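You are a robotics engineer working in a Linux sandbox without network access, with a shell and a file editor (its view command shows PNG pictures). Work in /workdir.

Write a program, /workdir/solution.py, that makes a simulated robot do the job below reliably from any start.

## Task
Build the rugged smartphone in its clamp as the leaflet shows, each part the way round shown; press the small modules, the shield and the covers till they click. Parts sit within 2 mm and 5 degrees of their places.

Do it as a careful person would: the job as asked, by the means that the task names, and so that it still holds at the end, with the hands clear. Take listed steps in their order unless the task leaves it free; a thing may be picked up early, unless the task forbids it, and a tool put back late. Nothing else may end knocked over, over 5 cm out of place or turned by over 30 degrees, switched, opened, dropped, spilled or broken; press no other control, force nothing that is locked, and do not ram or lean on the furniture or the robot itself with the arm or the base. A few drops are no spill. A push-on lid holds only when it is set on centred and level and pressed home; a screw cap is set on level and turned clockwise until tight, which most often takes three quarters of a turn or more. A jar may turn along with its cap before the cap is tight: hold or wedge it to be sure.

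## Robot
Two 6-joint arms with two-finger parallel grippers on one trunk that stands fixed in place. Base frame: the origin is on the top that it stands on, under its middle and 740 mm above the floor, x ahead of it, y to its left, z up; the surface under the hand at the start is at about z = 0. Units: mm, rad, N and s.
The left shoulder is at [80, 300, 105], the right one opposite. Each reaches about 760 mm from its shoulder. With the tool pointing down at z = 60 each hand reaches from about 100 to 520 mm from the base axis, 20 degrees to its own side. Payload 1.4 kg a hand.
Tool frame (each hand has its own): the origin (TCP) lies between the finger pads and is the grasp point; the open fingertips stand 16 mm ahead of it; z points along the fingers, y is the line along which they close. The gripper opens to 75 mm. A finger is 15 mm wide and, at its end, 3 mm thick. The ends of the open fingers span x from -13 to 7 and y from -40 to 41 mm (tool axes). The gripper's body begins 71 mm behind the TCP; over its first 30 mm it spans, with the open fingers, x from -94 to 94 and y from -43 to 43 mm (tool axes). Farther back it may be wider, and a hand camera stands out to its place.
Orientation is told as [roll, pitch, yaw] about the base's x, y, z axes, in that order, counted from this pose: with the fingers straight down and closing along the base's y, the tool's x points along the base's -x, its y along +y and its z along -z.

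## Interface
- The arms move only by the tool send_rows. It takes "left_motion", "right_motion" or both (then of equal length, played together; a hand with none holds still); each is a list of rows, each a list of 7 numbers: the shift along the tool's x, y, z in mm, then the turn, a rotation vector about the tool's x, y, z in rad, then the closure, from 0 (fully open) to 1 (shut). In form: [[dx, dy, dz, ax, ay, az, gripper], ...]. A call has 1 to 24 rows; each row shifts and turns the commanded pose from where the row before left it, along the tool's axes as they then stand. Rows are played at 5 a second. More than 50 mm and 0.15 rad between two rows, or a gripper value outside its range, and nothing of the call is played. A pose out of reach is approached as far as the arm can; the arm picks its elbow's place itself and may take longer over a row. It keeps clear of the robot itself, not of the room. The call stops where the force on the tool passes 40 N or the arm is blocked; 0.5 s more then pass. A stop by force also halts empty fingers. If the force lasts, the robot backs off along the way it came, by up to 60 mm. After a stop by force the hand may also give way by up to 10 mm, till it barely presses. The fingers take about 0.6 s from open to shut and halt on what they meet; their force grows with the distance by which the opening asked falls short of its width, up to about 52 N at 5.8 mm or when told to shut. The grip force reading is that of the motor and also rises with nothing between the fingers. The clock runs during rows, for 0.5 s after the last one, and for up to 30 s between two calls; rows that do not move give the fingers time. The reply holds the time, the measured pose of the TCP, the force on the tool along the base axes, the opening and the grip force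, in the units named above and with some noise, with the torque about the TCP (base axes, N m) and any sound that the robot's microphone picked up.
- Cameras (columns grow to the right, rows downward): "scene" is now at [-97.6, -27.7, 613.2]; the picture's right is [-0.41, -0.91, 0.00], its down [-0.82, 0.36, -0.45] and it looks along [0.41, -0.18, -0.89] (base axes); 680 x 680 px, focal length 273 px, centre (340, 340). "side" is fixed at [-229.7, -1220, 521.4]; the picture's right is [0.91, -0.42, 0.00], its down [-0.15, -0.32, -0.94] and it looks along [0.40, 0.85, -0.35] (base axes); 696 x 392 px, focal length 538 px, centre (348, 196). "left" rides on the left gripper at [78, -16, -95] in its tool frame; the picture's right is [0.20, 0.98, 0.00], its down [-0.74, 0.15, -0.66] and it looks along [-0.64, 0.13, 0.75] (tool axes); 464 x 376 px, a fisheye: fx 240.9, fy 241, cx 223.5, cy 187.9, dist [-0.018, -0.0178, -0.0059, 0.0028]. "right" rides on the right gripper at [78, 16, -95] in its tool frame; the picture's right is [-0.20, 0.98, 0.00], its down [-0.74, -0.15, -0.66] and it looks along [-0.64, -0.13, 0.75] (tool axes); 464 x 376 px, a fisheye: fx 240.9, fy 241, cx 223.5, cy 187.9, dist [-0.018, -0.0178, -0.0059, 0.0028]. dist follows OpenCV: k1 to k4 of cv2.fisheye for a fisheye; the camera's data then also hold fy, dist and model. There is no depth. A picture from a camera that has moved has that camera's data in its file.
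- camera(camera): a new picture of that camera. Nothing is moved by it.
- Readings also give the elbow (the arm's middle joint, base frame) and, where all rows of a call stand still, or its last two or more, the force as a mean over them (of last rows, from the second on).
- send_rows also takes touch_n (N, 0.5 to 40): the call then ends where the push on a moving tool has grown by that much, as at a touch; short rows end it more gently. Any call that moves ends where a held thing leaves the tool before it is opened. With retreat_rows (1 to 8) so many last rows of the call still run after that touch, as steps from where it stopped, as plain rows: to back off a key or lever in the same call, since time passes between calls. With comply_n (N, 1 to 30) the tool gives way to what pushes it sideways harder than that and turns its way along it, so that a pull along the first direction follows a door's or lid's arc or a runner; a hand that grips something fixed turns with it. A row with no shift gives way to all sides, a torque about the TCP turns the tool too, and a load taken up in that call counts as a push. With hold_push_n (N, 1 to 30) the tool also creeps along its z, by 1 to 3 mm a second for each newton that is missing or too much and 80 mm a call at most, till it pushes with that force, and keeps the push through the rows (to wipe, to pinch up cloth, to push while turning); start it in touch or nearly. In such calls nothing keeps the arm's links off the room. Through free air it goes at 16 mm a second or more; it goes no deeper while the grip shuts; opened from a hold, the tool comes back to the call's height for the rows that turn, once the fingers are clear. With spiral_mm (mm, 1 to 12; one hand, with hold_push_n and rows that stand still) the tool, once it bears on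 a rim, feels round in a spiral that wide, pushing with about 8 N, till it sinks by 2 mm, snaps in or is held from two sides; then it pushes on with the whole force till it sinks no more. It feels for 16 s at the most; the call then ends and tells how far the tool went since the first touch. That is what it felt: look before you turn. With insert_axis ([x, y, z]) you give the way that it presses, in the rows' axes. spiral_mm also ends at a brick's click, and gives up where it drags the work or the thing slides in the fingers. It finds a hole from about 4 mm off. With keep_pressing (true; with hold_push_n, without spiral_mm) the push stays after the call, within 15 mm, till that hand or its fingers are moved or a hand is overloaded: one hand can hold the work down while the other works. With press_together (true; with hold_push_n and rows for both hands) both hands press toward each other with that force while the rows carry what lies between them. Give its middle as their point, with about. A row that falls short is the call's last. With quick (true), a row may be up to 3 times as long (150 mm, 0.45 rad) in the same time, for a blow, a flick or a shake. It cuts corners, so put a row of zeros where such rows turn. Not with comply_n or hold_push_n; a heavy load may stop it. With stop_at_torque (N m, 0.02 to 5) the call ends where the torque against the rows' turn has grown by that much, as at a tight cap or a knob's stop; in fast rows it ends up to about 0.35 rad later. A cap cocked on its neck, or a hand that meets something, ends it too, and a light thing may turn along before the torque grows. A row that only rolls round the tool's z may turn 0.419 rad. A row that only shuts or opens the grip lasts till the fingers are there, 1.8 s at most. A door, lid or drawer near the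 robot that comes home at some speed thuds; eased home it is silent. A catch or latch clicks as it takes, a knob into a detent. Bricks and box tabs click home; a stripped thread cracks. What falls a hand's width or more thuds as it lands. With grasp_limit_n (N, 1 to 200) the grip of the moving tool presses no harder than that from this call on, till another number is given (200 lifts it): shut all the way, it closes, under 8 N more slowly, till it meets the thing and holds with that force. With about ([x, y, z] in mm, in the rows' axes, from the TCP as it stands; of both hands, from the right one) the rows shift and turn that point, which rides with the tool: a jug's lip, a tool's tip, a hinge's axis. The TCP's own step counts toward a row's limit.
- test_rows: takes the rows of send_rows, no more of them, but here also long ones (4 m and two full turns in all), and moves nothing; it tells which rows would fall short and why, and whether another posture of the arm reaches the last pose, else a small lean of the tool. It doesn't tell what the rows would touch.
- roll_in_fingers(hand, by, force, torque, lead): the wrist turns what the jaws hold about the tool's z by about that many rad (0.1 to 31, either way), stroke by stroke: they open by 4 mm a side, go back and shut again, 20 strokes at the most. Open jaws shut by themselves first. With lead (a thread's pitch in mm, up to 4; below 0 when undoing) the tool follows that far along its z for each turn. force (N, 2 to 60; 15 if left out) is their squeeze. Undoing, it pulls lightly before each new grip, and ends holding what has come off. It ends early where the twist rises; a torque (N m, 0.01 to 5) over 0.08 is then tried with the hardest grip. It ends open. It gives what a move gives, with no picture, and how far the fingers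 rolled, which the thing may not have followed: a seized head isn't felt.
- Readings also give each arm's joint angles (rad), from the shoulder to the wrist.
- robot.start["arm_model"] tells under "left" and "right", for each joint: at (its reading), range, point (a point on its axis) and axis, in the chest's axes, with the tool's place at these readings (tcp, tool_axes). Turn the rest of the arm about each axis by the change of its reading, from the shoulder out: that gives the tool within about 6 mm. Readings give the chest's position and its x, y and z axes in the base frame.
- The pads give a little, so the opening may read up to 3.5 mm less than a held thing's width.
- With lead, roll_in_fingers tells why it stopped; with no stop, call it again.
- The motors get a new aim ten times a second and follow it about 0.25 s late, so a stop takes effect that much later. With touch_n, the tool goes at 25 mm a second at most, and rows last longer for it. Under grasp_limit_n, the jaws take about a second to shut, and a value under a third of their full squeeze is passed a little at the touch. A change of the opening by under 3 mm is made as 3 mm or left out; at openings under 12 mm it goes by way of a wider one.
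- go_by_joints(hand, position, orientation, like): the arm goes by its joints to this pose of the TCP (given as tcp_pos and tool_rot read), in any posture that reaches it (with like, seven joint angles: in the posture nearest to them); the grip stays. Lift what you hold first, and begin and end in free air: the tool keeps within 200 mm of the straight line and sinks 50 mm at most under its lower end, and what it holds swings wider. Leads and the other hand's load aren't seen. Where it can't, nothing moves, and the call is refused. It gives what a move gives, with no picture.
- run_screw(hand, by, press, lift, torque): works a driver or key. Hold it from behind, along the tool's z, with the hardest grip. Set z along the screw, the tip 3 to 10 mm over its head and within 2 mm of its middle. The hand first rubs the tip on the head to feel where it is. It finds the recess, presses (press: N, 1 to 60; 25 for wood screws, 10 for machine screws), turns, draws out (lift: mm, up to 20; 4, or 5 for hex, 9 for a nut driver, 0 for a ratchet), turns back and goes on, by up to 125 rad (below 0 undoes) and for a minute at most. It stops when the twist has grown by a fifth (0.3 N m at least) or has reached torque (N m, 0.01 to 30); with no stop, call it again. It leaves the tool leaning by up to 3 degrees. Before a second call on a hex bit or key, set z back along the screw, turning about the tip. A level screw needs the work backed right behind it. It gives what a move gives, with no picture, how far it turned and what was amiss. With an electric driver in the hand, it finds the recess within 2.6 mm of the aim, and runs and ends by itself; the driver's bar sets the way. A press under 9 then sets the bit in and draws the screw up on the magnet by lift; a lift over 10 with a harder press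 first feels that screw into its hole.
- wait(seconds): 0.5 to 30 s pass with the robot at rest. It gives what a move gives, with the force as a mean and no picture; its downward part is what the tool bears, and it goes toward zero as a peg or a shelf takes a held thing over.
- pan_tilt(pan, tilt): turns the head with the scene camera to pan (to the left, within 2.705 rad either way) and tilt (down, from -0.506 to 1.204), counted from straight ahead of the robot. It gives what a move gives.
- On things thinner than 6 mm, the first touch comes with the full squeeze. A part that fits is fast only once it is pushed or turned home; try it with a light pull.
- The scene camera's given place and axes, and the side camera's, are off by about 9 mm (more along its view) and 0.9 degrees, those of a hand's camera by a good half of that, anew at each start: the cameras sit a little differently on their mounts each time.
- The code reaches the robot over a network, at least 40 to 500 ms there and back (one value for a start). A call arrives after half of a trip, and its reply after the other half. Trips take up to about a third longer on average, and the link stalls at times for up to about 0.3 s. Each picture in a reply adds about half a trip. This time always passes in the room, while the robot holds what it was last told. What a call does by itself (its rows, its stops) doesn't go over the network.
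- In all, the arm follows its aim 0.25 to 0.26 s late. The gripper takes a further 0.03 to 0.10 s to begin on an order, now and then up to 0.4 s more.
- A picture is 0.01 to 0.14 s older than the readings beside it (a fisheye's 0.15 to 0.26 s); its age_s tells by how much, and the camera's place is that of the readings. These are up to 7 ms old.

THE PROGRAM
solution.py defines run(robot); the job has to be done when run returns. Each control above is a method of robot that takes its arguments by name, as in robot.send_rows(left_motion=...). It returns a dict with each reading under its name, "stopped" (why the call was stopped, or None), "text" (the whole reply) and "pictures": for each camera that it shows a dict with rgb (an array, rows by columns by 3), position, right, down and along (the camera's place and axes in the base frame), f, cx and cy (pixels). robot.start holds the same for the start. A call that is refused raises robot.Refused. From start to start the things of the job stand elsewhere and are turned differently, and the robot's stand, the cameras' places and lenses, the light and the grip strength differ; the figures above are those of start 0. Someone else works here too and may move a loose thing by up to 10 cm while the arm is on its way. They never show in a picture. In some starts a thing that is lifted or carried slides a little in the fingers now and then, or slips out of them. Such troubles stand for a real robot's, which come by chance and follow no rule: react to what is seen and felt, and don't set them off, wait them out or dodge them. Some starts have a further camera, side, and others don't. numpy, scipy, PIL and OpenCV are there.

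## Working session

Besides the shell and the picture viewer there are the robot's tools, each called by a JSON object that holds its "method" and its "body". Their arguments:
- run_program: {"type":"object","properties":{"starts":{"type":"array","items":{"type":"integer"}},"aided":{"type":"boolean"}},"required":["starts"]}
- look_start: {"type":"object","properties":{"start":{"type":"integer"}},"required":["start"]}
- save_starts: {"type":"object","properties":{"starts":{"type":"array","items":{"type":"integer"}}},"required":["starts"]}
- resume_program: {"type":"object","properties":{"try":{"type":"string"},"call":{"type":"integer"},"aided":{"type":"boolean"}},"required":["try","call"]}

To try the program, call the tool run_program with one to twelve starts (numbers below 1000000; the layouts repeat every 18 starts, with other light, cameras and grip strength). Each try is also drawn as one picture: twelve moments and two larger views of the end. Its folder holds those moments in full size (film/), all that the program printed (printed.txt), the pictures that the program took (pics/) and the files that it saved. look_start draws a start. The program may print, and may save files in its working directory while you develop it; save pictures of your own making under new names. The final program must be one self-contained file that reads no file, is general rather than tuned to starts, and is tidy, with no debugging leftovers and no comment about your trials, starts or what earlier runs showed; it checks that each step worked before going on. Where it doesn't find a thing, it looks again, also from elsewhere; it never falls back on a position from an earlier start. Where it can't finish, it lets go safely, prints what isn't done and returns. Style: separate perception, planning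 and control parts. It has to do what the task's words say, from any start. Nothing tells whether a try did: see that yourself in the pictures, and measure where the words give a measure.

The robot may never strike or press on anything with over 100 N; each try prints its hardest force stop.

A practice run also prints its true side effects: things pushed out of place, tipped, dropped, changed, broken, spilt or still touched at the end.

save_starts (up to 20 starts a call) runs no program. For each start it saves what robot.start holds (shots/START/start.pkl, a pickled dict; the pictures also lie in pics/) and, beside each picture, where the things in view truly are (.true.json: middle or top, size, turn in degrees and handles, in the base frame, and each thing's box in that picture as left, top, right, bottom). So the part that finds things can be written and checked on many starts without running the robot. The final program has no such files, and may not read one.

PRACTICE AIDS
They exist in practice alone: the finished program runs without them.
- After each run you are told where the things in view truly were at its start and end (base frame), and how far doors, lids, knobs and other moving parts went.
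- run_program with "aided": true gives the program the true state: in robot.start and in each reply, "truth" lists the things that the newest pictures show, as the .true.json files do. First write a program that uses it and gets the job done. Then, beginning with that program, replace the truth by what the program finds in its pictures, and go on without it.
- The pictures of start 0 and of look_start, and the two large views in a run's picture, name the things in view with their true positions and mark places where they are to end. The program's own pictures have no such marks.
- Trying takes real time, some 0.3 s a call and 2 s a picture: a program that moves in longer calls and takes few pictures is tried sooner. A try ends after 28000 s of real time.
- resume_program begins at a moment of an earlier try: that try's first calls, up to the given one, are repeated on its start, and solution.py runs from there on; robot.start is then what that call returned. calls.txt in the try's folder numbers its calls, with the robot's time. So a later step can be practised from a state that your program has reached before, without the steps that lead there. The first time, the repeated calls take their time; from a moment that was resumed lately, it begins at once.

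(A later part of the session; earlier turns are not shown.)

```bash
cd /workdir && cat src/c_vision.py src/d_world.py
```

```text
# ======================================================================================
# Perception: cameras, ray casting of the shapes, and fitting a shape to a picture
# ======================================================================================


class Picture:
    """One picture with its lens model and the camera pose that came with it."""

    def __init__(self, data, camera=None):
        self.camera = camera
        self.rgb = np.asarray(data["rgb"], np.float32)
        self.focal = np.array([data["f"], data.get("fy", data["f"])])
        self.centre = np.array([data["cx"], data["cy"]])
        self.dist = np.asarray(data["dist"]) if data.get("model") == "fisheye" else None
        self.pose = pose(data["position"], orthonormal(np.stack([data["right"], data["down"], data["along"]], 1)))
        self.size = np.array(self.rgb.shape[1::-1])
        colours = self.rgb[::4, ::4].reshape(-1, 3)
        red, _, blue = ((colours + 1) / (colours[:, 1:2] + 1)).T
        bluish = (red > 0.6) & (red < 0.95) & (blue > red * 1.18) & (blue < 1.45) & (colours[:, 1] > 50)
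        self.table_colour = np.median(colours[bluish], 0) if bluish.sum() > 50 else TABLE.copy()

    def _stretch(self, angle):
        k, square = self.dist, angle * angle
        return 1 + square * (k[0] + square * (k[1] + square * (k[2] + square * k[3])))

    def project(self, points):
        """Pixels of points given in the camera's frame."""
        if self.dist is None:
            return self.centre + self.focal * points[..., :2] / np.maximum(points[..., 2:], 1e-3)
        radius = np.hypot(points[..., :1], points[..., 1:2]) + 1e-9
        angle = np.minimum(np.arctan2(radius, points[..., 2:]), 1.4)
        return self.centre + self.focal * points[..., :2] * (angle * self._stretch(angle) / radius)

    def rays(self, pixels):
        """Unit directions of pixels in the camera's frame."""
        plane = (pixels - self.centre) / self.focal
        if self.dist is None:
            return unit(np.concatenate([plane, np.ones_like(plane[..., :1])], -1))
        radius = np.hypot(plane[..., :1], plane[..., 1:]) + 1e-9
        angle = radius
        for _ in range(6):
            angle = np.minimum(radius / self._stretch(angle), 1.4)
        return np.concatenate([plane * np.sin(angle) / radius, np.cos(angle)], -1)

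    def inside(self, pixels, margin=1.0):
        result = np.all((pixels >= margin) & (pixels <= self.size - 1 - margin), -1)
        if self.dist is not None:
            result &= np.linalg.norm((pixels - self.centre) / self.focal, axis=-1) < 0.97 - margin / self.focal[0]
        return result

    def sample(self, pixels):
        """Colours at a two-dimensional array of pixel positions."""
        return cv2.remap(self.rgb, pixels.astype(np.float32), None, cv2.INTER_CUBIC, borderMode=cv2.BORDER_REPLICATE)

    def foreign(self):
        """For each pixel, how much its colour differs from the table's around it. Soft shadows don't count."""
        colours, table = log_colours(cv2.GaussianBlur(self.rgb, (0, 0), 0.7)), log_colours(self.table_colour)
        alike = np.float32(np.linalg.norm((colours - table) * (0.3, 1, 1), axis=2) < 0.3)[::4, ::4, None]
        around = cv2.GaussianBlur(colours[::4, ::4] * alike, (0, 0), 6) + 0.02 * table
        difference = colours - cv2.resize(around / (cv2.GaussianBlur(alike, (0, 0), 6)[..., None] + 0.02), tuple(self.size))
        difference[..., 0] = np.maximum(-0.5 - difference[..., 0], 0) * 0.7
        return np.linalg.norm(difference, axis=2)

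    def paint(self, colours):
        """The colours that surfaces are expected to have under this picture's light."""
        return np.minimum(colours * (self.table_colour / TABLE), 255).astype(np.float32)


class Shape:
    """A rigid thing made of convex solids, each given as (corner points, colour, trust in its edges)."""

    def __init__(self, solids, outline_only=False):
        self.outline_only = outline_only
        planes, colours, edges, sides, trusts, self.spans, centres, radii = [], [], [], [], [], [], [], []
        for points, colour, trust in solids:
            hull, first = ConvexHull(points), len(planes)
            _, keep, face = np.unique(hull.equations.round(3) + 0.0, axis=0, return_index=True, return_inverse=True)
            face, decal = face.ravel(), np.ptp(points[:, 2]) < 0.25
            for plane in hull.equations[keep]:
                planes.append(plane)
                colours.append(np.array(colour, float) * (1.0 if decal else 0.68 + 0.32 * abs(plane[2])))
            for a, triangle in enumerate(hull.simplices if trust else ()):
                for corner, b in enumerate(hull.neighbors[a]):
                    ends = points[np.delete(triangle, corner)]
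                    if a < b and face[a] != face[b] and not (decal and ends[:, 2].min() < points[:, 2].max()):
                        edges.append(ends)
                        sides.append((first + face[a], first + face[b]))
                        trusts.append(trust)
            self.spans.append((first, len(planes)))
            centres.append(0.5 * (points.min(0) + points.max(0)))
            radii.append(np.linalg.norm(points - centres[-1], axis=1).max())
        self.planes, self.colours = np.array(planes), np.array(colours)
        self.edges, self.sides = np.array(edges).reshape(-1, 2, 3), np.array(sides, int).reshape(-1, 2)
        self.centres, self.radii, self.trust = np.array(centres), np.array(radii), np.array(trusts)
        self.corners = np.concatenate([solid[0] for solid in solids])

    def cast(self, placement, rays):
        """Index of the face that each ray from the camera meets first (or -1), and one over its distance."""
        eye = inverse(placement)[:3, 3]
        local = np.ascontiguousarray((rays @ placement[:3, :3]).T, np.float32)
        height = self.planes[:, :3] @ eye + self.planes[:, 3]
        scaled = (-self.planes[:, :3] / np.where(np.abs(height) < 1e-6, 1e-6, height)[:, None]).astype(np.float32)
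        distance = np.linalg.norm(self.centres - eye, axis=1)
        cone = np.where(distance > self.radii, np.sqrt(np.maximum(1 - (self.radii / distance) ** 2, 0)), -1)
        near = unit(self.centres - eye).astype(np.float32) @ local > cone[:, None] - 1e-5
        faces, nearness = np.full(len(rays), -1), np.zeros(len(rays), np.float32)
        for solid in np.flatnonzero(near.any(1)):
            first, last = self.spans[solid]
            front = height[first:last] > 0
            if not front.any():
                continue
            index = np.flatnonzero(near[solid])
            reach = scaled[first:last] @ local[:, index]
            entry = reach[front]
            closest = entry.min(0)
            hit = (closest > reach[~front].max(0)) & (closest > nearness[index])
            faces[index[hit]] = first + np.flatnonzero(front)[entry[:, hit].argmin(0)]
            nearness[index[hit]] = closest[hit]
        return faces, nearness


def cast(bodies, rays):
    """Face labels of rays through bodies [(shape, pose in the camera's frame)] and each label's colour.

    Label 0 is the table, then follow the faces of the bodies in their order."""
    flat = rays.reshape(-1, 3)
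    labels, nearest, colours = np.zeros(len(flat), int), np.zeros(len(flat), np.float32), [TABLE[None]]
    for shape, placement in bodies:
        faces, nearness = shape.cast(placement, flat)
        closer = nearness > nearest
        labels[closer], nearest[closer] = faces[closer] + sum(map(len, colours)), nearness[closer]
        colours.append(shape.colours)
    return labels.reshape(rays.shape[:-1]), np.concatenate(colours)


def hidden(bodies, points):
    """Which points in the camera's frame have one of the bodies before them."""
    flat = points.reshape(-1, 3)
    nearest = np.max([shape.cast(placement, unit(flat))[1] for shape, placement in bodies] + [np.zeros(len(flat))], 0)
    return (nearest * (np.linalg.norm(flat, axis=1) - 1.5) > 1).reshape(points.shape[:-1])


STEP = 0.5
PROFILE = (np.arange(20) - 9.5) * STEP
BLUR = np.exp(-0.5 * ((PROFILE[3:-3, None] - PROFILE) / 0.85) ** 2).astype(np.float32)
BLUR /= BLUR.sum(1, keepdims=True)
OPPONENT = np.array([[0.58, 0.58, 0.58], [1.0, -1.0, 0.0], [0.58, 0.58, -1.15]], np.float32)


class Edges:
    """Short colour profiles across the visible edges of a shape, as predicted and as found in a picture."""

    def __init__(self, picture, shape, placement, others, limit=600):
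        self.picture = picture
        eye = inverse(placement)[:3, 3]
        facing = (shape.planes[:, :3] @ eye + shape.planes[:, 3] > 0)[shape.sides].any(1)
        ends, sides = shape.edges[facing], shape.sides[facing]
        length = np.linalg.norm(np.diff(picture.project(moved(placement, ends)), axis=1)[:, 0], axis=1)
        counts = np.round(length / max(1.2, length.sum() / (1.6 * limit)) + 0.2).astype(int)
        edge = np.repeat(np.arange(len(ends)), counts)
        along = (np.arange(len(edge)) - np.repeat(np.cumsum(counts) - counts, counts) + 0.5) / counts[edge]
        direction = ends[edge, 1] - ends[edge, 0]
        points = ends[edge, 0] + along[:, None] * direction
        pixels = picture.project(moved(placement, points))
        tangents = unit(picture.project(moved(placement, points + 0.05 * unit(direction))) - pixels)
        normals = tangents[:, ::-1] * (1, -1)
        bodies = [(shape, placement)] + list(others)
        beside, _ = cast(bodies, picture.rays(pixels[:, None] + normals[:, None] * PROFILE[9:11, None]))
        seen = (beside[:, :, None] == sides[edge][:, None] + 1).any((1, 2)) & (beside[:, 0] != beside[:, 1])
        seen &= picture.inside(pixels, 4) & (beside <= len(shape.planes)).any(1)
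        if shape.outline_only:
            seen &= ((beside == 0) | (beside > len(shape.planes))).any(1)
        self.points, self.pixels, self.normals = points[seen], pixels[seen], normals[seen]
        self.trust = shape.trust[facing][edge][seen]
        self.spacing = float(np.mean(length[edge] / counts[edge])) if len(edge) else 1.0
        self.labels, colours = cast(bodies, picture.rays(self._across(PROFILE)))
        self.nominal = picture.paint(colours)
        self.colours = self.nominal.copy()

    def _across(self, offsets):
        return self.pixels[:, None] + self.normals[:, None] * offsets[:, None]

    def observed(self, margin):
        """The picture's profiles, longer than the predicted ones by a margin of steps at each end."""
        places = self._across((np.arange(len(BLUR) + 2 * margin) - (len(BLUR) - 1) / 2 - margin) * STEP)
        tangents = self.normals[:, None, ::-1] * (1, -1) * min(0.4 * self.spacing, 1.5)
        return (self.picture.sample(places - tangents) + self.picture.sample(places + tangents)) / 2

    def predicted(self):
        return BLUR @ self.colours[self.labels]

    def adapt_colours(self):
        """Let each face take the colour that it has in the picture; faces that hardly show keep their own."""
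        labels, count = self.labels.ravel(), len(self.colours)
        weight = np.bincount(labels, np.tile(BLUR.sum(0), len(self.labels)), count)[:, None]
        observed = self.observed(0)
        for _ in range(8):
            error = (BLUR.T @ (observed - self.predicted())).reshape(-1, 3)
            pull = np.stack([np.bincount(labels, error[:, channel], count) for channel in range(3)], 1)
            self.colours += (1.3 * (pull + 0.5 * (self.nominal - self.colours)) / (weight + 1)).astype(np.float32)
            np.clip(self.colours, 0, 255, out=self.colours)

    def match(self, reach):
        """Shifts along the normals, how well each profile matches at each shift (up to 1), and its contrast."""
        margin = int(np.ceil(reach / STEP))
        window = np.hanning(len(BLUR) + 1)[1:-1, None].astype(np.float32) ** 0.5
        wanted = np.diff(self.predicted() @ OPPONENT.T, axis=1) * window
        found = np.diff(self.observed(margin) @ OPPONENT.T, axis=1)
        found = np.lib.stride_tricks.sliding_window_view(found, len(window), 1) * window[:, 0]
        contrast = np.sqrt((wanted ** 2).sum((1, 2)))
        energy = np.sqrt((found ** 2).sum((2, 3)) + 16 + 0.04 * contrast[:, None] ** 2)
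        score = np.einsum("nkc,nsck->ns", wanted, found) / energy / (contrast[:, None] + 1e-3)
        return np.arange(-margin, margin + 1) * STEP, score, contrast

    def jacobian(self, placement):
        """How far each edge point moves along its normal for a twist of the shape in its own frame."""
        gradient = np.stack([((self.picture.project(moved(placement, self.points + 0.01 * axis)) - self.pixels)
                              * self.normals).sum(1) / 0.01 for axis in np.eye(3)], 1)
        return np.concatenate([gradient, np.cross(self.points, gradient)], 1)


class Fit:
    """A shape's pose in the camera's frame, refined from a guess with the given spread (a twist's covariance).

    information and pull are the picture's own normal equations for a twist from the pose found; support is the
    share of the shape's visible edges that were found where they belong."""

    def __init__(self, picture, shape, guess, spread, others=(), reaches=(4, 2, 1.5), limit=600):
        prior = np.linalg.inv(np.diag(np.square(spread)) if np.ndim(spread) == 1 else spread)
        self.pose, self.support, self.count, self.edges = guess, 0.0, 0, None
        self.information, self.pull = np.zeros((6, 6)), np.zeros(6)
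        for reach in reaches:
            edges = Edges(picture, shape, self.pose, others, limit)
            if len(edges.points) < 12:
                self.support = 0.0
                return
            if reach <= 2:
                edges.adapt_colours()
            step = self._solve(edges, reach, prior, to_twist(inverse(guess) @ self.pose))
            self.pose, self.edges, self.count = self.pose @ from_twist(step), edges, len(edges.points)

    def _solve(self, edges, reach, prior, offset):
        shifts, score, contrast = edges.match(reach + 1)
        jacobian = edges.jacobian(self.pose)
        strength = edges.trust * contrast ** 2 / (contrast ** 2 + 12.0 ** 2)
        left, middle, right = score[:, :-2], score[:, 1:-1], score[:, 2:]
        peaks = (middle >= left) & (middle > right) & (middle > 0.3)
        places = shifts[1:-1] + STEP * np.where(peaks, 0.5 * (left - right) / np.minimum(left + right - 2 * middle, -1e-6), 0)
        quality = np.where(peaks, middle ** 4, 0)
        trust = strength * min(edges.spacing, 4.0) / 1.2 ** 2
        step = np.zeros(6)
        for width in np.r_[np.geomspace(max(0.7 * reach, 0.5), 0.5, 8), 0.5, 0.5]:
            share = quality * np.exp(-0.5 * ((places - (jacobian @ step)[:, None]) / width) ** 2)
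            total = share.sum(1)
            target = (share * places).sum(1) / (total + 1e-9)
            belief = total / (total + 0.15)
            self.information = jacobian.T @ (jacobian * (trust * belief)[:, None])
            pull = jacobian.T @ (trust * belief * target)
< truncated lines 260-267 >
... which a change of the light only adds a constant."""
    return np.log(np.maximum(rgb, 0).astype(np.float32) + 12) @ (OPPONENT.T * np.float32([0.8, 1.5, 1.5]))


def detail(image, valid, width):
    """What is left of a picture once its slow changes are taken out; zero where it is not valid."""
    weight = valid.astype(np.float32)[..., None]
    slow = cv2.GaussianBlur(image * weight, (0, 0), width) / (cv2.GaussianBlur(weight, (0, 0), width)[..., None] + 1e-3)
    return (image - slow) * weight


def grid(half_width, half_depth, cell, height):
    x, y = np.meshgrid(*(np.arange(-round(half / cell), round(half / cell) + 1) * cell for half in (half_width, half_depth)))
    return np.stack([x, y, np.full_like(x, height)], -1)


def search(picture, shape, guess, radius, turns, cell, height, others=()):
    """Slide and turn a shape in its own plane, around a guess in the camera's frame.

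    Gives (likeness, pose) for each turn, the best first."""
    half = np.max([np.abs(shape.corners @ rotation((0, 0, turn)).T).max(0) for turn in turns], 0)[:2] + 3 * cell
    margin = int(np.ceil(radius / cell))
    points = moved(guess, grid(*(half + margin * cell), cell, height))
    pixels = picture.project(points)
    valid = picture.inside(pixels) & ~hidden(others, points)
    width = max(2.5, 0.12 * half.min() / cell + 1)
    image = detail(cv2.GaussianBlur(log_colours(picture.sample(pixels)), (0, 0), 0.6), valid, width)
    rays = unit(points[margin:points.shape[0] - margin, margin:points.shape[1] - margin])
    found = []
    for turn in turns:
        labels, colours = cast([(shape, guess @ flat_pose(0, 0, turn))], rays)
        model = cv2.GaussianBlur(log_colours(picture.paint(colours))[labels], (0, 0), 0.8)
        cover = cv2.dilate(np.float32(labels > 0), np.ones((5, 5)))
        model = detail(model, np.ones_like(cover), width) * cover[..., None]
        power = (model ** 2).sum(2)
        likeness = cv2.matchTemplate(image, model, cv2.TM_CCORR) / np.sqrt(
            (np.maximum(cv2.matchTemplate((image ** 2).sum(2), cover, cv2.TM_CCORR), 0) + 0.05 * power.sum())
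            * (np.maximum(cv2.matchTemplate(np.float32(valid), power, cv2.TM_CCORR), 0) + 0.1 * power.sum()) + 1e-9)
        row, column = np.unravel_index(likeness.argmax(), likeness.shape)
        found.append((float(likeness[row, column]), guess @ flat_pose((column - margin) * cell, (row - margin) * cell, turn)))
    return sorted(found, key=lambda item: -item[0])


# ======================================================================================
# Perception: where the hands and the things truly are
# ======================================================================================

HANDS = ("left", "right")
JOINTS = [0, 1, 3, 4, 5, 6]
LINK_WEIGHTS = np.array([13.7, 10.8, 7.8, 7.8])


def read_pose(reply, hand):
    roll, pitch, yaw = reply[hand + "_tool_rot"]
    axes = rotation((0, 0, yaw)) @ rotation((0, pitch, 0)) @ rotation((roll, 0, 0)) @ DOWN
    return pose(reply[hand + "_tcp_pos"], axes)


class Chain:
    """The six joints of an arm: a swivel, three joints in one plane, a wrist that swings sideways, and a roll."""

    def __init__(self, start, hand):
        model = start["arm_model"][hand]
        chest = pose(start["chest position"], orthonormal(np.array(start["chest axes"]).T))
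        self.rest, self.limits = np.array(model["at"])[JOINTS], np.array(model["range"])[JOINTS]
        self.points = moved(chest, np.array(model["point"])[JOINTS])
        self.axes = unit(np.array(model["axis"])[JOINTS]) @ chest[:3, :3].T
        self.tool = chest @ pose(model["tcp"], orthonormal(np.array(model["tool_axes"]).T))
        wrist = self.points[5] + self.axes[5] * (self.axes[5] @ (self.points[4] - self.points[5]))
        self.wrist_in_tool = moved(inverse(self.tool), wrist)
        self.heading = np.arctan2(*(wrist - self.points[0])[1::-1])
        self.plane = np.cross(self.axes[1], UP) + 1j * UP
        self.links = np.diff(np.vstack([self.points[1:4], wrist]), axis=0) @ self.plane
        self.across = np.cross(self.axes[4], self.axes[5])

    def forward(self, angles):
        """The tool's pose, and a point on each joint's axis and its direction."""
        motion, points, axes = np.eye(4), [], []
        for axis, point, angle in zip(self.axes, self.points, angles - self.rest):
            points.append(moved(motion, point))
            axes.append(motion[:3, :3] @ axis)
            motion = motion @ screw(axis, point, angle)
        return motion @ self.tool, np.array(points), np.array(axes)

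    def solve(self, tool):
        """Joint angles for a pose of the tool, whatever their limits; None if the arm is too short."""
        heading = np.arctan2(*(moved(tool, self.wrist_in_tool) - self.points[0])[1::-1])
        swivel = wrapped(heading - self.heading) * np.sign(self.axes[0, 2])
        tool = screw(self.axes[0], self.points[0], -swivel) @ tool
        turn = tool[:3, :3] @ self.tool[:3, :3].T
        pointing, normal = turn @ self.axes[5], self.axes[1]
        swing = (np.arcsin(np.clip(normal @ pointing, -1, 1)) - np.arcsin(normal @ self.axes[5])) * np.sign(normal @ self.across)
        swung = rotation(self.axes[4] * swing)
        pitch = -np.angle((pointing @ self.plane) / (swung @ self.axes[5] @ self.plane))
        rolled = (rotation(normal * pitch) @ swung).T @ turn @ self.axes[4]
        roll = np.arctan2(-rolled @ self.across, rolled @ self.axes[4])
        upper, fore, hand = self.links
        span = (moved(tool, self.wrist_in_tool) - self.points[1]) @ self.plane - hand * np.exp(-1j * pitch)
        bend = (abs(span) ** 2 - abs(upper) ** 2 - abs(fore) ** 2) / (2 * abs(upper * fore))
        if abs(bend) > 1:
            return None
        elbow = np.arccos(bend) + np.angle(fore / upper)
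        shoulder = -np.angle(span / (upper + fore * np.exp(-1j * elbow)))
        return self.rest + (swivel, shoulder, elbow, pitch - shoulder - elbow, swing, roll)

    def bend(self, angles):
        """How far the elbow is from straight."""
        return angles[2] - self.rest[2] - np.angle(self.links[1] / self.links[0])

    def margin(self, angles):
        """How far the joints are from the nearest limit."""
        return -1.0 if angles is None else min((angles - self.limits[:, 0]).min(), (self.limits[:, 1] - angles).min())


class Posture:
    """An arm as its motors read it. direction tells for each joint which way it moved last."""

    def __init__(self, chain, angles, direction):
        self.angles, self.direction = angles, direction
        self.tool, self.points, self.axes = chain.forward(angles)
        centres = np.vstack([(self.points[1:4] + self.points[2:5]) / 2, 0.7 * self.points[5] + 0.3 * self.tool[:3, 3]])
        carried = np.arange(4) >= np.array([0, 0, 1, 2, 3, 3])[:, None]
        levers = np.einsum("jlc,jc->jl", centres - self.points[:, None], np.cross(-UP, self.axes))
        load = (levers * carried) @ LINK_WEIGHTS / 1000
        self.causes = np.stack([np.ones(6), load, direction, np.ones(6)])


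# What a joint's true angle has beyond its reading: an offset, a sag for each N m of load, a slack against
# the way it last moved, and a drift that changes from posture to posture. Expected values and their spreads:
JOINT_ERRORS = DEG * np.array([[0, 0, 0, 0, 0, 0], [0, 0.04, 0.1, 0.45, 0.85, 0.4],
                               [-0.1, -0.045, 0, 0, -0.04, -0.05], [0, 0, 0, 0, 0, 0]])
JOINT_SPREADS = DEG * np.array([[1.5, 1.2, 1.2, 2, 2, 2.5], [0, 0.03, 0.08, 0.3, 0.4, 0.3],
                                [0.03, 0.02, 0.02, 0.02, 0.02, 0.03], [0.07, 0.07, 0.05, 0.1, 0.18, 0.12]])
DRIFT_RANGE = 0.6
SLACK = np.maximum(np.abs(JOINT_ERRORS[2]), 0.04 * DEG)


class World:
    """A Kalman filter over the arms' errors, the cameras' mounts and the poses of all things.

    A frame is a pose in the base frame together with its twist's derivatives by the filter's states.
    A thing's holder is the hand or the phone that it moves with, or None for the table."""

    def __init__(self, start):
        self.values, self.slots, self.holder, self.covariance = {}, {}, {}, np.zeros((0, 0))
        self.chains = {hand: Chain(start, hand) for hand in HANDS}
        self.postures, self.gaps, self.lost, self.seated, self.sounds, self.leaflet = {}, {}, set(), set(), [], None
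        for hand in HANDS:
            self.read(hand, start)
            mount = inverse(read_pose(start, hand)) @ Picture(start["pictures"][hand]).pose
            self.set((hand, "joints"), JOINT_ERRORS.copy(), JOINT_SPREADS.ravel())
            self.set((hand, "stand"), np.eye(4), [0.7, 0.7, 0.7, 0.001, 0.001, 0.001])
            self.set((hand, "mount"), mount, [3.5, 3.5, 7, 0.01, 0.01, 0.01])
        self.set(("scene", "mount"), np.eye(4), [7, 7, 12, 0.015, 0.015, 0.015])

    def set(self, key, value, spread, holder=None):
        """Give a state a new value, and forget what was known of it."""
        if key not in self.slots:
            self.slots[key] = slice(len(self.covariance), len(self.covariance) + len(spread))
            self.covariance = np.pad(self.covariance, (0, len(spread)))
        self.values[key], self.holder[key] = value, holder
        self.lost.discard(key)
        self.covariance[self.slots[key]] = self.covariance[:, self.slots[key]] = 0
        self.loosen(key, spread)

    def loosen(self, key, spread):
        self.covariance[self.slots[key], self.slots[key]] += np.diag(np.square(spread))

    def read(self, hand, reply):
        """Take in an arm's newest readings."""
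        chain, before = self.chains[hand], self.postures.get(hand)
        angles, direction = chain.solve(read_pose(reply, hand)), np.zeros(6)
        self.gaps[hand] = reply[hand + "_finger_gap"]
        if angles is None:
            angles = np.array(reply[hand + "_joint angles"])[JOINTS]
        if before:
            step = angles - before.angles
            direction = np.clip(before.direction + step / SLACK, -1, 1)
            kept = np.ones(24)
            kept[18:] = np.exp(-(np.abs(step) + 0.3 * np.abs(step).max()) / DRIFT_RANGE)
            slot = self.slots[hand, "joints"]
            self.values[hand, "joints"] *= kept.reshape(4, 6)
            self.covariance[slot] *= kept[:, None]
            self.covariance[:, slot] *= kept
            self.loosen((hand, "joints"), JOINT_SPREADS.ravel() * np.sqrt(1 - kept ** 2))
        self.postures[hand] = Posture(chain, angles, direction)

    def _fixed(self, matrix):
        return matrix, np.zeros((6, len(self.covariance)))

    def _extended(self, frame, key):
        result, derivatives = frame[0] @ self.values[key], frame[1].copy()
        derivatives[:, self.slots[key]] += adjoint(result)
        return result, derivatives

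    def tool(self, hand):
        posture = self.postures[hand]
        motion, derivatives = self._extended(self._fixed(np.eye(4)), (hand, "stand"))
        errors, twists = (self.values[hand, "joints"] * posture.causes).sum(0), []
        for axis, point, error in zip(posture.axes, posture.points, errors):
            direction = motion[:3, :3] @ axis
            twists.append(np.r_[np.cross(moved(motion, point), direction), direction])
            motion = motion @ screw(axis, point, error)
        derivatives[:, self.slots[hand, "joints"]] = np.tile(np.transpose(twists), 4) * posture.causes.ravel()
        return motion @ posture.tool, derivatives

    def camera(self, picture):
        carrier = self.tool(picture.camera) if picture.camera in HANDS else self._fixed(picture.pose)
        return self._extended(carrier, (picture.camera, "mount"))

    def thing(self, name):
        if name in HANDS:
            return self.tool(name)
        return self._fixed(np.eye(4)) if name is None else self._extended(self.thing(self.holder[name]), name)

    def things(self):
        return [key for key in self.values if isinstance(key, str) and key not in self.lost]

    def where(self, name):
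        return self.thing(name)[0]

    def seen_from(self, frame, name):
        """A thing's pose in a frame, and the derivatives of its own twist."""
        place, derivatives = self.thing(name)
        return inverse(frame[0]) @ place, adjoint(inverse(place)) @ (derivatives - frame[1])

    def expect(self, picture, name):
        """A thing's pose in a picture's camera frame, and its covariance."""
        placement, derivatives = self.seen_from(self.camera(picture), name)
        return placement, derivatives @ self.covariance @ derivatives.T

    def hand_over(self, name, holder):
        self.values[name], derivatives = self.seen_from(self.thing(holder), name)
        change = np.eye(len(self.covariance))
        change[self.slots[name]] = derivatives
        self.covariance, self.holder[name] = change @ self.covariance @ change.T, holder

    def update(self, frame_of, name, found, information, pull, noise):
        """Take in the normal equations for a thing's twist from the pose found in a frame.

        noise is the covariance of the errors that those equations leave out."""
        damping = np.linalg.inv(np.eye(6) + information @ noise)
        information, pull, taken = damping @ information, damping @ pull, np.zeros(len(self.covariance))
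        for _ in range(2):
            placement, derivatives = self.seen_from(frame_of(), name)
            shared = self.covariance @ derivatives.T
            gain = shared @ np.linalg.inv(np.eye(6) + information @ derivatives @ shared)
            step = gain @ (pull - information @ (to_twist(inverse(found) @ placement) - derivatives @ taken)) - taken
            for key, slot in self.slots.items():
                if key[1] == "joints":
                    self.values[key] = self.values[key] + step[slot].reshape(4, 6)
                else:
                    self.values[key] = self.values[key] @ from_twist(step[slot])
            taken += step
        self.covariance -= gain @ information @ shared.T
        self.covariance = (self.covariance + self.covariance.T) / 2

    def touch(self, name, point, height, spread):
        """Take in the height of a point of a hand or a thing."""
        place = self.where(name)
        up = place[2, :3]
        row = np.r_[up, np.cross(point, up)] / spread
        self.update(lambda: self._fixed(np.eye(4)), name, place, np.outer(row, row),
                    row * (height - moved(place, point)[2]) / spread, np.zeros((6, 6)))

    def errors(self, hand, angles):
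        """What the joints would truly have beyond their readings at these angles."""
        posture = Posture(self.chains[hand], angles, np.zeros(6))
        return (self.values[hand, "joints"] * posture.causes)[:2].sum(0)

    def angles_for(self, hand, target):
        """The angles that the motors would read with the tool truly at the target; None if it is too far."""
        angles = self.chains[hand].solve(inverse(self.values[hand, "stand"]) @ target)
        return None if angles is None else angles - self.errors(hand, angles)
```

```bash
cd /workdir && sed -n 255,270p src/c_vision.py; cat src/e_find.py src/f_sight.py
```

```text
            total = share.sum(1)
            target = (share * places).sum(1) / (total + 1e-9)
            belief = total / (total + 0.15)
            self.information = jacobian.T @ (jacobian * (trust * belief)[:, None])
            pull = jacobian.T @ (trust * belief * target)
            step = np.linalg.solve(self.information + prior, pull - prior @ offset)
        self.pull = pull - self.information @ step
        self.support = float((strength * belief).sum() / (strength.sum() + 1e-9))
        return step


def log_colours(rgb):
    """Brightness and two colour differences, on a scale on which a change of the light only adds a constant."""
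    return np.log(np.maximum(rgb, 0).astype(np.float32) + 12) @ (OPPONENT.T * np.float32([0.8, 1.5, 1.5]))


# ======================================================================================
# Perception: finding things whose place is not known
# ======================================================================================

SHAPES = {name: Shape(solids) for name, solids in {**SOLIDS, "phone": phone_solids()}.items()}


def find_phone(picture, camera):
    """The likeness and the pose of the best match for the clamp in a view of the whole table."""
    cell, height, far = 2.5, 17.0, 3000.0
    points = grid(300, 550, cell, height) + (350, 0, 0)
    image, rays, found = picture.sample(picture.project(moved(inverse(camera), points))), unit(grid(80, 135, cell, -far)), []
    for yaw in np.arange(-110, -69, 4) * DEG:
        labels, colours = cast([(SHAPES["phone"], flat_pose(0, 0, yaw, -far - height))], rays)
        likeness = cv2.matchTemplate(image, cv2.GaussianBlur(picture.paint(colours)[labels], (0, 0), 0.8), cv2.TM_CCOEFF_NORMED)
        row, column = np.add(np.unravel_index(likeness.argmax(), likeness.shape), np.array(labels.shape) // 2)
        found.append((float(likeness.max()), flat_pose(*points[row, column, :2], yaw)))
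    return max(found, key=lambda item: item[0])


def find_leaflet(views, phone):
    """The pose of the middle of the leaflet's lower edge, from pictures with their camera poses."""
    half, along = LEAFLET_WIDTH / 2, np.linspace(0, 1, 30)[:, None]
    edges = [((0, -half, 0), (0, half, 0), (0, 0, 1)), ((0, half, 0), (0, half, 160), (0, -1, 0)), ((0, -half, 0), (0, -half, 160), (0, 1, 0))]
    outline = np.array([[start + along * np.subtract(end, start) + np.multiply(inward, offset) for start, end, inward in edges]
                        for offset in (2, 7, -2, -7)]).reshape(2, -1, 3) @ rotation((0, LEAFLET_LEAN, 0)).T
    best = flat_pose(*phone[:2, 3] + (170, 0))
    for shifts, turns in ((grid(110, 260, 10, 0), np.arange(-12, 13, 4)), (grid(12, 16, 2, 0), np.arange(-3, 4))):
        places, found = shifts.reshape(-1, 3) + best[:3, 3], []
        for yaw in yaw_of(best) + turns * DEG:
            contrast = np.zeros(len(places))
            for picture, camera in views:
                pixels = picture.project(moved(inverse(camera), places[:, None, None] + outline @ rotation((0, 0, yaw)).T))
                paper = [np.minimum(cv2.remap(picture.foreign, np.float32(pixels[:, side]), None, cv2.INTER_LINEAR), 0.5) for side in (0, 1)]
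                contrast += ((paper[0] - paper[1]) * picture.inside(pixels).all(1)).sum(1)
            found.append((contrast.max(), flat_pose(*places[contrast.argmax(), :2], yaw)))
        best = max(found, key=lambda item: item[0])[1]
    return best


def scenery(leaflet, chains):
    """Rough shapes of what stands fixed on the table, each with its pose."""
    sheet = prism(rectangle(3, LEAFLET_WIDTH, 1.5), 0, LEAFLET_HEIGHT) @ rotation((0, LEAFLET_LEAN, 0)).T
    foot = Shape([solid(rectangle(76, 200), 20, (50, 50, 50)), solid(square(72), 145, (50, 50, 50))])
    return [(Shape([(sheet, (220, 220, 215), 1.0), solid(rectangle(193, LEAFLET_WIDTH, 96.5), 4, (220, 220, 215))]), leaflet),
            (Shape([solid(circle(90), 25, (90, 90, 90)), solid(square(44), 600, (50, 50, 50))]), pose()),
            *[(foot, pose(chain.points[0] * (1, 1, 0))) for chain in chains.values()]]


def patches(picture, camera, bodies, within):
    """What lies on the table and is none of the bodies: the middle, the width and the colour of each patch."""
    foreign = picture.foreign > 0.22
    pixels = np.argwhere(foreign)[:, ::-1]
    rays = picture.rays(pixels)
    distance = (camera[2, 3] - 4) / np.maximum(-rays @ camera[2, :3], 1e-3)
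    near = (distance < within + 80) & picture.inside(pixels)
    known = np.zeros(foreign.shape, np.uint8)
    known[foreign] = ~near
    known[pixels[near, 1], pixels[near, 0]] = cast(bodies, rays[near])[0] > 0
    free = ndimage.binary_fill_holes(foreign & (cv2.dilate(known, np.ones((3, 3))) == 0))
    depth = cv2.GaussianBlur(cv2.distanceTransform(np.uint8(free), cv2.DIST_L2, 5), (0, 0), 0.8)
    found = []
    while depth.max() > 1.5 and len(found) < 30:
        row, column = np.unravel_index(depth.argmax(), depth.shape)
        radius, ray = float(depth[row, column]), picture.rays(np.array([column, row], float))
        distance = (camera[2, 3] - 4) / max(-ray @ camera[2, :3], 1e-3)
        disc = cv2.circle(np.zeros_like(known), (int(column), int(row)), int(radius), 1, -1)
        if distance < within:
            found.append((moved(camera, ray * distance), 2 * radius * distance / picture.focal[0], picture.rgb[disc > 0].mean(0)))
        cv2.circle(depth, (int(column), int(row)), int(1.8 * radius + 3), 0, -1)
    return found


def mean_colour(part):
    """The colour of a part's middle, as seen from all around at a slant."""
    shape, half, colours = SHAPES[part.name], part.size[:2].min() / 2, []
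    for quarter in range(4):
        placement = pose((0, 0, 300), rotation((0.75 * np.pi, 0, 0))) @ flat_pose(0, 0, quarter * np.pi / 2 + 0.4, -4)
        labels, paints = cast([(shape, placement)], unit(grid(0.8 * half, 0.8 * half, half / 8, 300)))
        colours.append(paints[labels[labels > 0]].mean(0))
    return np.mean(colours, 0)


MEAN_COLOURS = {name: mean_colour(part) for name, part in PARTS.items()}


class Likeness:
    """How a shape at a pose compares with a picture; each figure goes up to 1.

    shown: the share of it that nothing hides. filled: the share of that which isn't bare table. colours: how
    well its colours agree. free: the share of its outline with no known thing behind it; clean: of that, bare table."""

    def __init__(self, picture, shape, placement, others):
        corners = picture.project(moved(placement, shape.corners))
        low, high = corners.min(0), corners.max(0)
        cell, border = np.clip((high - low).mean() / 50, 0.5, 3), 3.5 + 0.04 * (high - low).mean()
        pixels = grid(*np.minimum((high - low) / 2 + border, 250), cell, 0)[..., :2] + (low + high) / 2
        rays, inside = picture.rays(pixels), picture.inside(pixels)
        labels, colours = cast([(shape, placement)] + list(others), rays)
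        whole, own = cast([(shape, placement)], rays)[0] > 0, (labels > 0) & (labels <= len(shape.planes)) & inside
        self.shown, self.filled, self.colours, self.free, self.clean = own.sum() / max(whole.sum(), 1), 1.0, 0.0, 0.0, 0.0
        if own.sum() < 12:
            return
        apart = ndimage.distance_transform_edt(~whole) * cell
        rim = (apart > 1.8) & (apart <= border)
        open_rim = rim & inside & (labels == 0)
        foreign = cv2.remap(picture.foreign, np.float32(pixels), None, cv2.INTER_LINEAR) > 0.25
        model = cv2.GaussianBlur(picture.paint(colours)[labels], (0, 0), np.hypot(0.9, 0.7) / cell)
        error = (log_colours(cv2.GaussianBlur(picture.sample(pixels), (0, 0), 0.7 / cell)) - log_colours(model))[own]
        gloss = np.clip(np.median(error[:, 0]), -0.6, 0.7)
        tolerance = 0.22 + 0.25 * np.linalg.norm(log_colours(model)[own][:, 1:], axis=1)
        misfit = ((error[:, 0] - gloss) / 0.35) ** 2 + ((gloss + 0.15) / 0.9) ** 2 + (error[:, 1:] ** 2).sum(1) / tolerance ** 2
        self.colours, self.filled = np.exp(-0.5 * misfit).mean(), foreign[own].mean()
        self.free, self.clean = open_rim.sum() / rim.sum(), (open_rim & ~foreign).sum() / max(open_rim.sum(), 1)


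def may_be(part, picture, width, colour):
    """Whether a patch has roughly the width and the colour of a part."""
    expected = log_colours(picture.paint(MEAN_COLOURS[part.name]))
    difference = log_colours(colour) - expected
    return (0.5 < width / (part.size[:2].min() + 0.3 * part.size[2]) < 1.4 and -1.2 < difference[0] < 1.4
            and np.hypot(*difference[1:]) < 0.45 + 0.4 * np.hypot(*expected[1:]))


def fits_near(part, picture, guess, radius, others, lean=0.01):
    """Fits of a part at any turn near a guess, each with its likeness; the best first."""
    shape, period = SHAPES[part.name], 2 * np.pi / part.turns
    cell = max(0.8 * np.linalg.norm(guess[:3, 3]) / picture.focal[0], part.radius / 20)
    count = int(period / min(1.8 * cell / part.radius, 0.26)) + 1
    turns = wrapped(np.arange(count) * period / count, period)
    best, fits = search(picture, shape, guess, radius + 3 * cell, turns, cell, part.size[2] / 2, others)[0][1], []
    for turn in (0, np.pi) if part.turns == 1 else (0,):
        fit = Fit(picture, shape, best @ flat_pose(0, 0, turn), [2 * cell, 2 * cell, 1 + 20 * lean, lean, lean, 0.15], others, limit=300)
        fit.likeness = Likeness(picture, shape, fit.pose, others)
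        fit.score = fit.support * fit.likeness.colours * np.sqrt(fit.likeness.filled)
        fits.append(fit)
    return sorted(fits, key=lambda each: -each.score)
# ======================================================================================
# Perception: taking pictures, and measuring the things in them
# ======================================================================================


def on_table(shift, turn):
    """The spread of a thing that lies flat on the table."""
    return np.array([shift, shift, 0.05, 1e-4, 1e-4, turn])


class Sight:
    """Takes pictures and tells the world what they show."""

    def __init__(self, robot, world):
        self.robot, self.world, self.finger_shapes, self.scenery = robot, world, {}, []

    def take(self, camera):
        return Picture(self.robot.camera(camera=camera)["pictures"][camera], camera)

    def shape(self, name):
        if name not in HANDS:
            return SHAPES[name]
        gap = round(self.world.gaps[name], 1)
        if gap not in self.finger_shapes:
            self.finger_shapes[gap] = Shape(finger_solids(gap), outline_only=True)
        return self.finger_shapes[gap]

    def in_front(self, picture, name, placement=None, slack=0.0):
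        """The other things, in the camera's frame, that may show beside or before this one."""
        camera = inverse(self.world.camera(picture)[0])
        placement = camera @ self.world.where(name) if placement is None else placement
        radius = np.linalg.norm(self.shape(name).corners, axis=1).max() + slack
        bodies = []
        for other in self.world.things() + [picture.camera] * (picture.camera in HANDS):
            place = camera @ self.world.where(other)
            reach = radius / np.linalg.norm(placement[:3, 3]) + (
                np.linalg.norm(self.shape(other).corners, axis=1).max() / np.linalg.norm(place[:3, 3]))
            if other != name and np.linalg.norm(unit(place[:3, 3]) - unit(placement[:3, 3])) < reach:
                bodies.append((self.shape(other), place))
        return bodies

    def _noise(self, picture, name, placement):
        """The errors that remain in a fit because a shape is not quite like the real thing."""
        eye = inverse(placement)[:3, 3]
        distance, size = np.linalg.norm(eye), np.ptp(self.shape(name).corners[:, :2], axis=0).mean()
        blur = 0.12 * distance / picture.focal[0]
        noise = np.diag([blur ** 2] * 3 + [(2 * blur / size) ** 2] * 3)
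        noise[:3, :3] += np.outer(eye, eye) * (2.5 * blur / size) ** 2
        return noise

    def fit(self, picture, name, radius=0.0, turn=0.0):
        """The best fit of a thing near where it is expected, or within a radius and a turn of there."""
        guess, spread = self.world.expect(picture, name)
        shape, distance = self.shape(name), np.linalg.norm(guess[:3, 3])
        pixel, size = distance / picture.focal[0], np.ptp(shape.corners, axis=0)
        radius = max(radius, 3 * np.sqrt(spread[0, 0] + spread[1, 1] + spread[2, 2]))
        turn = max(turn, 3 * np.sqrt(spread[5, 5]))
        others = self.in_front(picture, name, guess, radius)
        if name not in HANDS and max(radius, turn * size.max() / 2) > 5 * pixel:
            cell = max(1.2 * pixel, size.max() / 90)
            step = min(2.5 * cell / size.max(), 0.2)
            turns = np.arange(-(turn // step), turn // step + 1) * step
            height = FLOOR if name == "phone" else size[2] - 1
            guess = search(picture, shape, guess, radius + 2 * cell, turns, cell, height, others)[0][1]
            spread = spread + np.diag(np.square([cell, cell, 0, 0, 0, step]))
        spread = spread + np.diag(np.square([0.3, 0.3, 0.3, 0.003, 0.003, 0.003]))
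        if name in HANDS and radius > 8:
            tries = [Fit(picture, shape, shifted(guess, (x, y, 0)), 2 * spread, others, (6, 4, 2, 1.5), 250)
                     for x in (-5, 0, 5) for y in (-5, 0, 5)]
            guess = max(tries, key=lambda each: each.support).pose
        fit = Fit(picture, shape, guess, 2 * spread, others, (4, 2, 1.5), 900 if name == "phone" else 500)
        expected, spread = self.world.expect(picture, name)
        error, covariance = to_twist(inverse(fit.pose) @ expected), spread + self._noise(picture, name, fit.pose)
        weight = np.linalg.solve(np.eye(6) + fit.information @ covariance, fit.information)
        error -= np.linalg.solve(fit.information + np.linalg.inv(covariance), fit.pull)
        fit.surprise = float(error @ weight @ error)
        return fit

    def accept(self, picture, name, fit):
        self.world.update(lambda: self.world.camera(picture), name, fit.pose, fit.information, fit.pull,
                          self._noise(picture, name, fit.pose))

    def measure(self, picture, name, support=0.5):
        """Take in a thing's pose from a picture, if it is found where it is expected."""
        fit = self.fit(picture, name)
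        good = fit.support >= support and fit.surprise <= 40 and fit.count >= 25
        TRACE(name, fit, good)
        if good:
            self.accept(picture, name, fit)
        return good

    def shows(self, picture, name, within):
        place = self.world.expect(picture, name)[0][:3, 3]
        return np.linalg.norm(place) < within and place[2] > 0 and picture.inside(picture.project(place), 12)

    def likeness(self, picture, name):
        return Likeness(picture, SHAPES[name], self.world.expect(picture, name)[0], self.in_front(picture, name))

    def lay(self, name):
        """Take it that a part which was let go has come to lie flat on the table."""
        place = self.world.where(name)
        self.world.set(name, flat_pose(*place[:2, 3], yaw_of(place)), on_table(2.5, 0.06))

    def _lay(self, picture, name, fit):
        """Start afresh with a part that was found lying on the table."""
        place = self.world.camera(picture)[0] @ fit.pose
        self.world.set(name, flat_pose(*place[:2, 3], yaw_of(place)), on_table(30, 0.3))
        self.accept(picture, name, fit)

    def _track(self, picture, name):
        """Measure a part that nothing should have moved; one that has gone from the table counts as lost."""
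        expected = self.likeness(picture, name)
        if expected.shown < 0.5:
            return False
        if self.measure(picture, name, 0.58):
            return True
        if self.world.holder[name] is None and expected.shown > 0.9 and expected.filled < 0.35:
            NOTE("lost", name)
            self.world.lost.add(name)
        return False

    def _follow(self, picture, name):
        """Measure a part in the hand or on the phone, which may have slid."""
        for spread in ([1.5, 1.5, 1.5, 0.08, 0.08, 0.08], [2.5, 2.5, 2.5, 0.2, 0.2, 0.2], None):
            if self.measure(picture, name, 0.55):
                return True
            if spread:
                self.world.loosen(name, spread)
        return False

    def _inspect(self, picture, name):
        """Measure a part on the table anew, whichever way round it lies."""
        part, (guess, spread) = PARTS[name], self.world.expect(picture, name)
        radius = 5 + 3 * np.sqrt(spread[0, 0] + spread[1, 1])
        fits = fits_near(part, picture, guess, radius, self.in_front(picture, name, guess, radius))
        fit = fits[0]
        NOTE("inspect", name, [(each.score, each.support, each.likeness.clean, each.likeness.shown) for each in fits], apart(fit.pose, guess))
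        if fit.score < 0.12 or fit.support < 0.6 or fit.likeness.clean < 0.75:
            self.world.lost.add(name)
            return False
        if apart(fit.pose, guess)[1] > 0.2 or not self.measure(picture, name, 0.58):
            self._lay(picture, name, fit)
        return True

    def _discover(self, picture, seen):
        """Find parts in the patches on the table that nothing known explains."""
        world, camera = self.world, self.world.camera(picture)[0]
        names = [name for name in world.things() if name in seen or name == "phone" or world.holder[name]] + [picture.camera]
        bodies = [(self.shape(name), inverse(camera) @ world.where(name)) for name in names]
        bodies += [(shape, inverse(camera) @ place) for shape, place in self.scenery]
        for point, width, colour in patches(picture, camera, bodies, 400):
            if point[0] < 0 or cast(bodies, unit(moved(inverse(camera), point[None])))[0].any():
                continue
            found = []
            for name, part in PARTS.items():
                if name not in seen and not world.holder.get(name) and may_be(part, picture, width, colour):
                    fit = fits_near(part, picture, inverse(camera) @ flat_pose(*point[:2]), 0.6 * part.radius, bodies)[0]
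                    found.append((fit.score * fit.likeness.clean ** 2, name, fit))
            score, name, fit = max(found, key=lambda item: item[0], default=(0, None, None))
            if score > (0.25 if name in world.things() else 0.15) and fit.support > 0.58 and (
                    fit.likeness.clean > 0.86 and fit.likeness.shown > 0.85 and fit.likeness.free > 0.55):
                NOTE("found", name, score, (camera @ fit.pose)[:2, 3], name in world.things())
                self._lay(picture, name, fit)
                seen.add(name)
                bodies.append((SHAPES[name], fit.pose))

    def look(self, hand, focus=None, anew=False):
        """Take a picture with a hand's camera and measure all that it shows; gives the names of those things.

        focus is the part at work; with anew, nothing but its rough place is taken for granted."""
        world, picture, seen = self.world, self.take(hand), set()
        NOTE("look", hand, focus)
        if self.shows(picture, "phone", 330) and self.measure(picture, "phone", 0.4):
            seen.add("phone")
        self.measure(picture, hand, 0.3)
        if focus:
            if world.holder[focus]:
                found = self._follow(picture, focus)
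            else:
                found = not anew and self.measure(picture, focus) or self._inspect(picture, focus)
            seen |= {focus} if found else set()
        for name in world.things():
            if name in PARTS and name != focus and self.shows(picture, name, 230 if world.holder[name] else 380):
                seen |= {name} if self._track(picture, name) else set()
        if self.scenery:
            self._discover(picture, seen)
        self.picture = picture
        return seen
```

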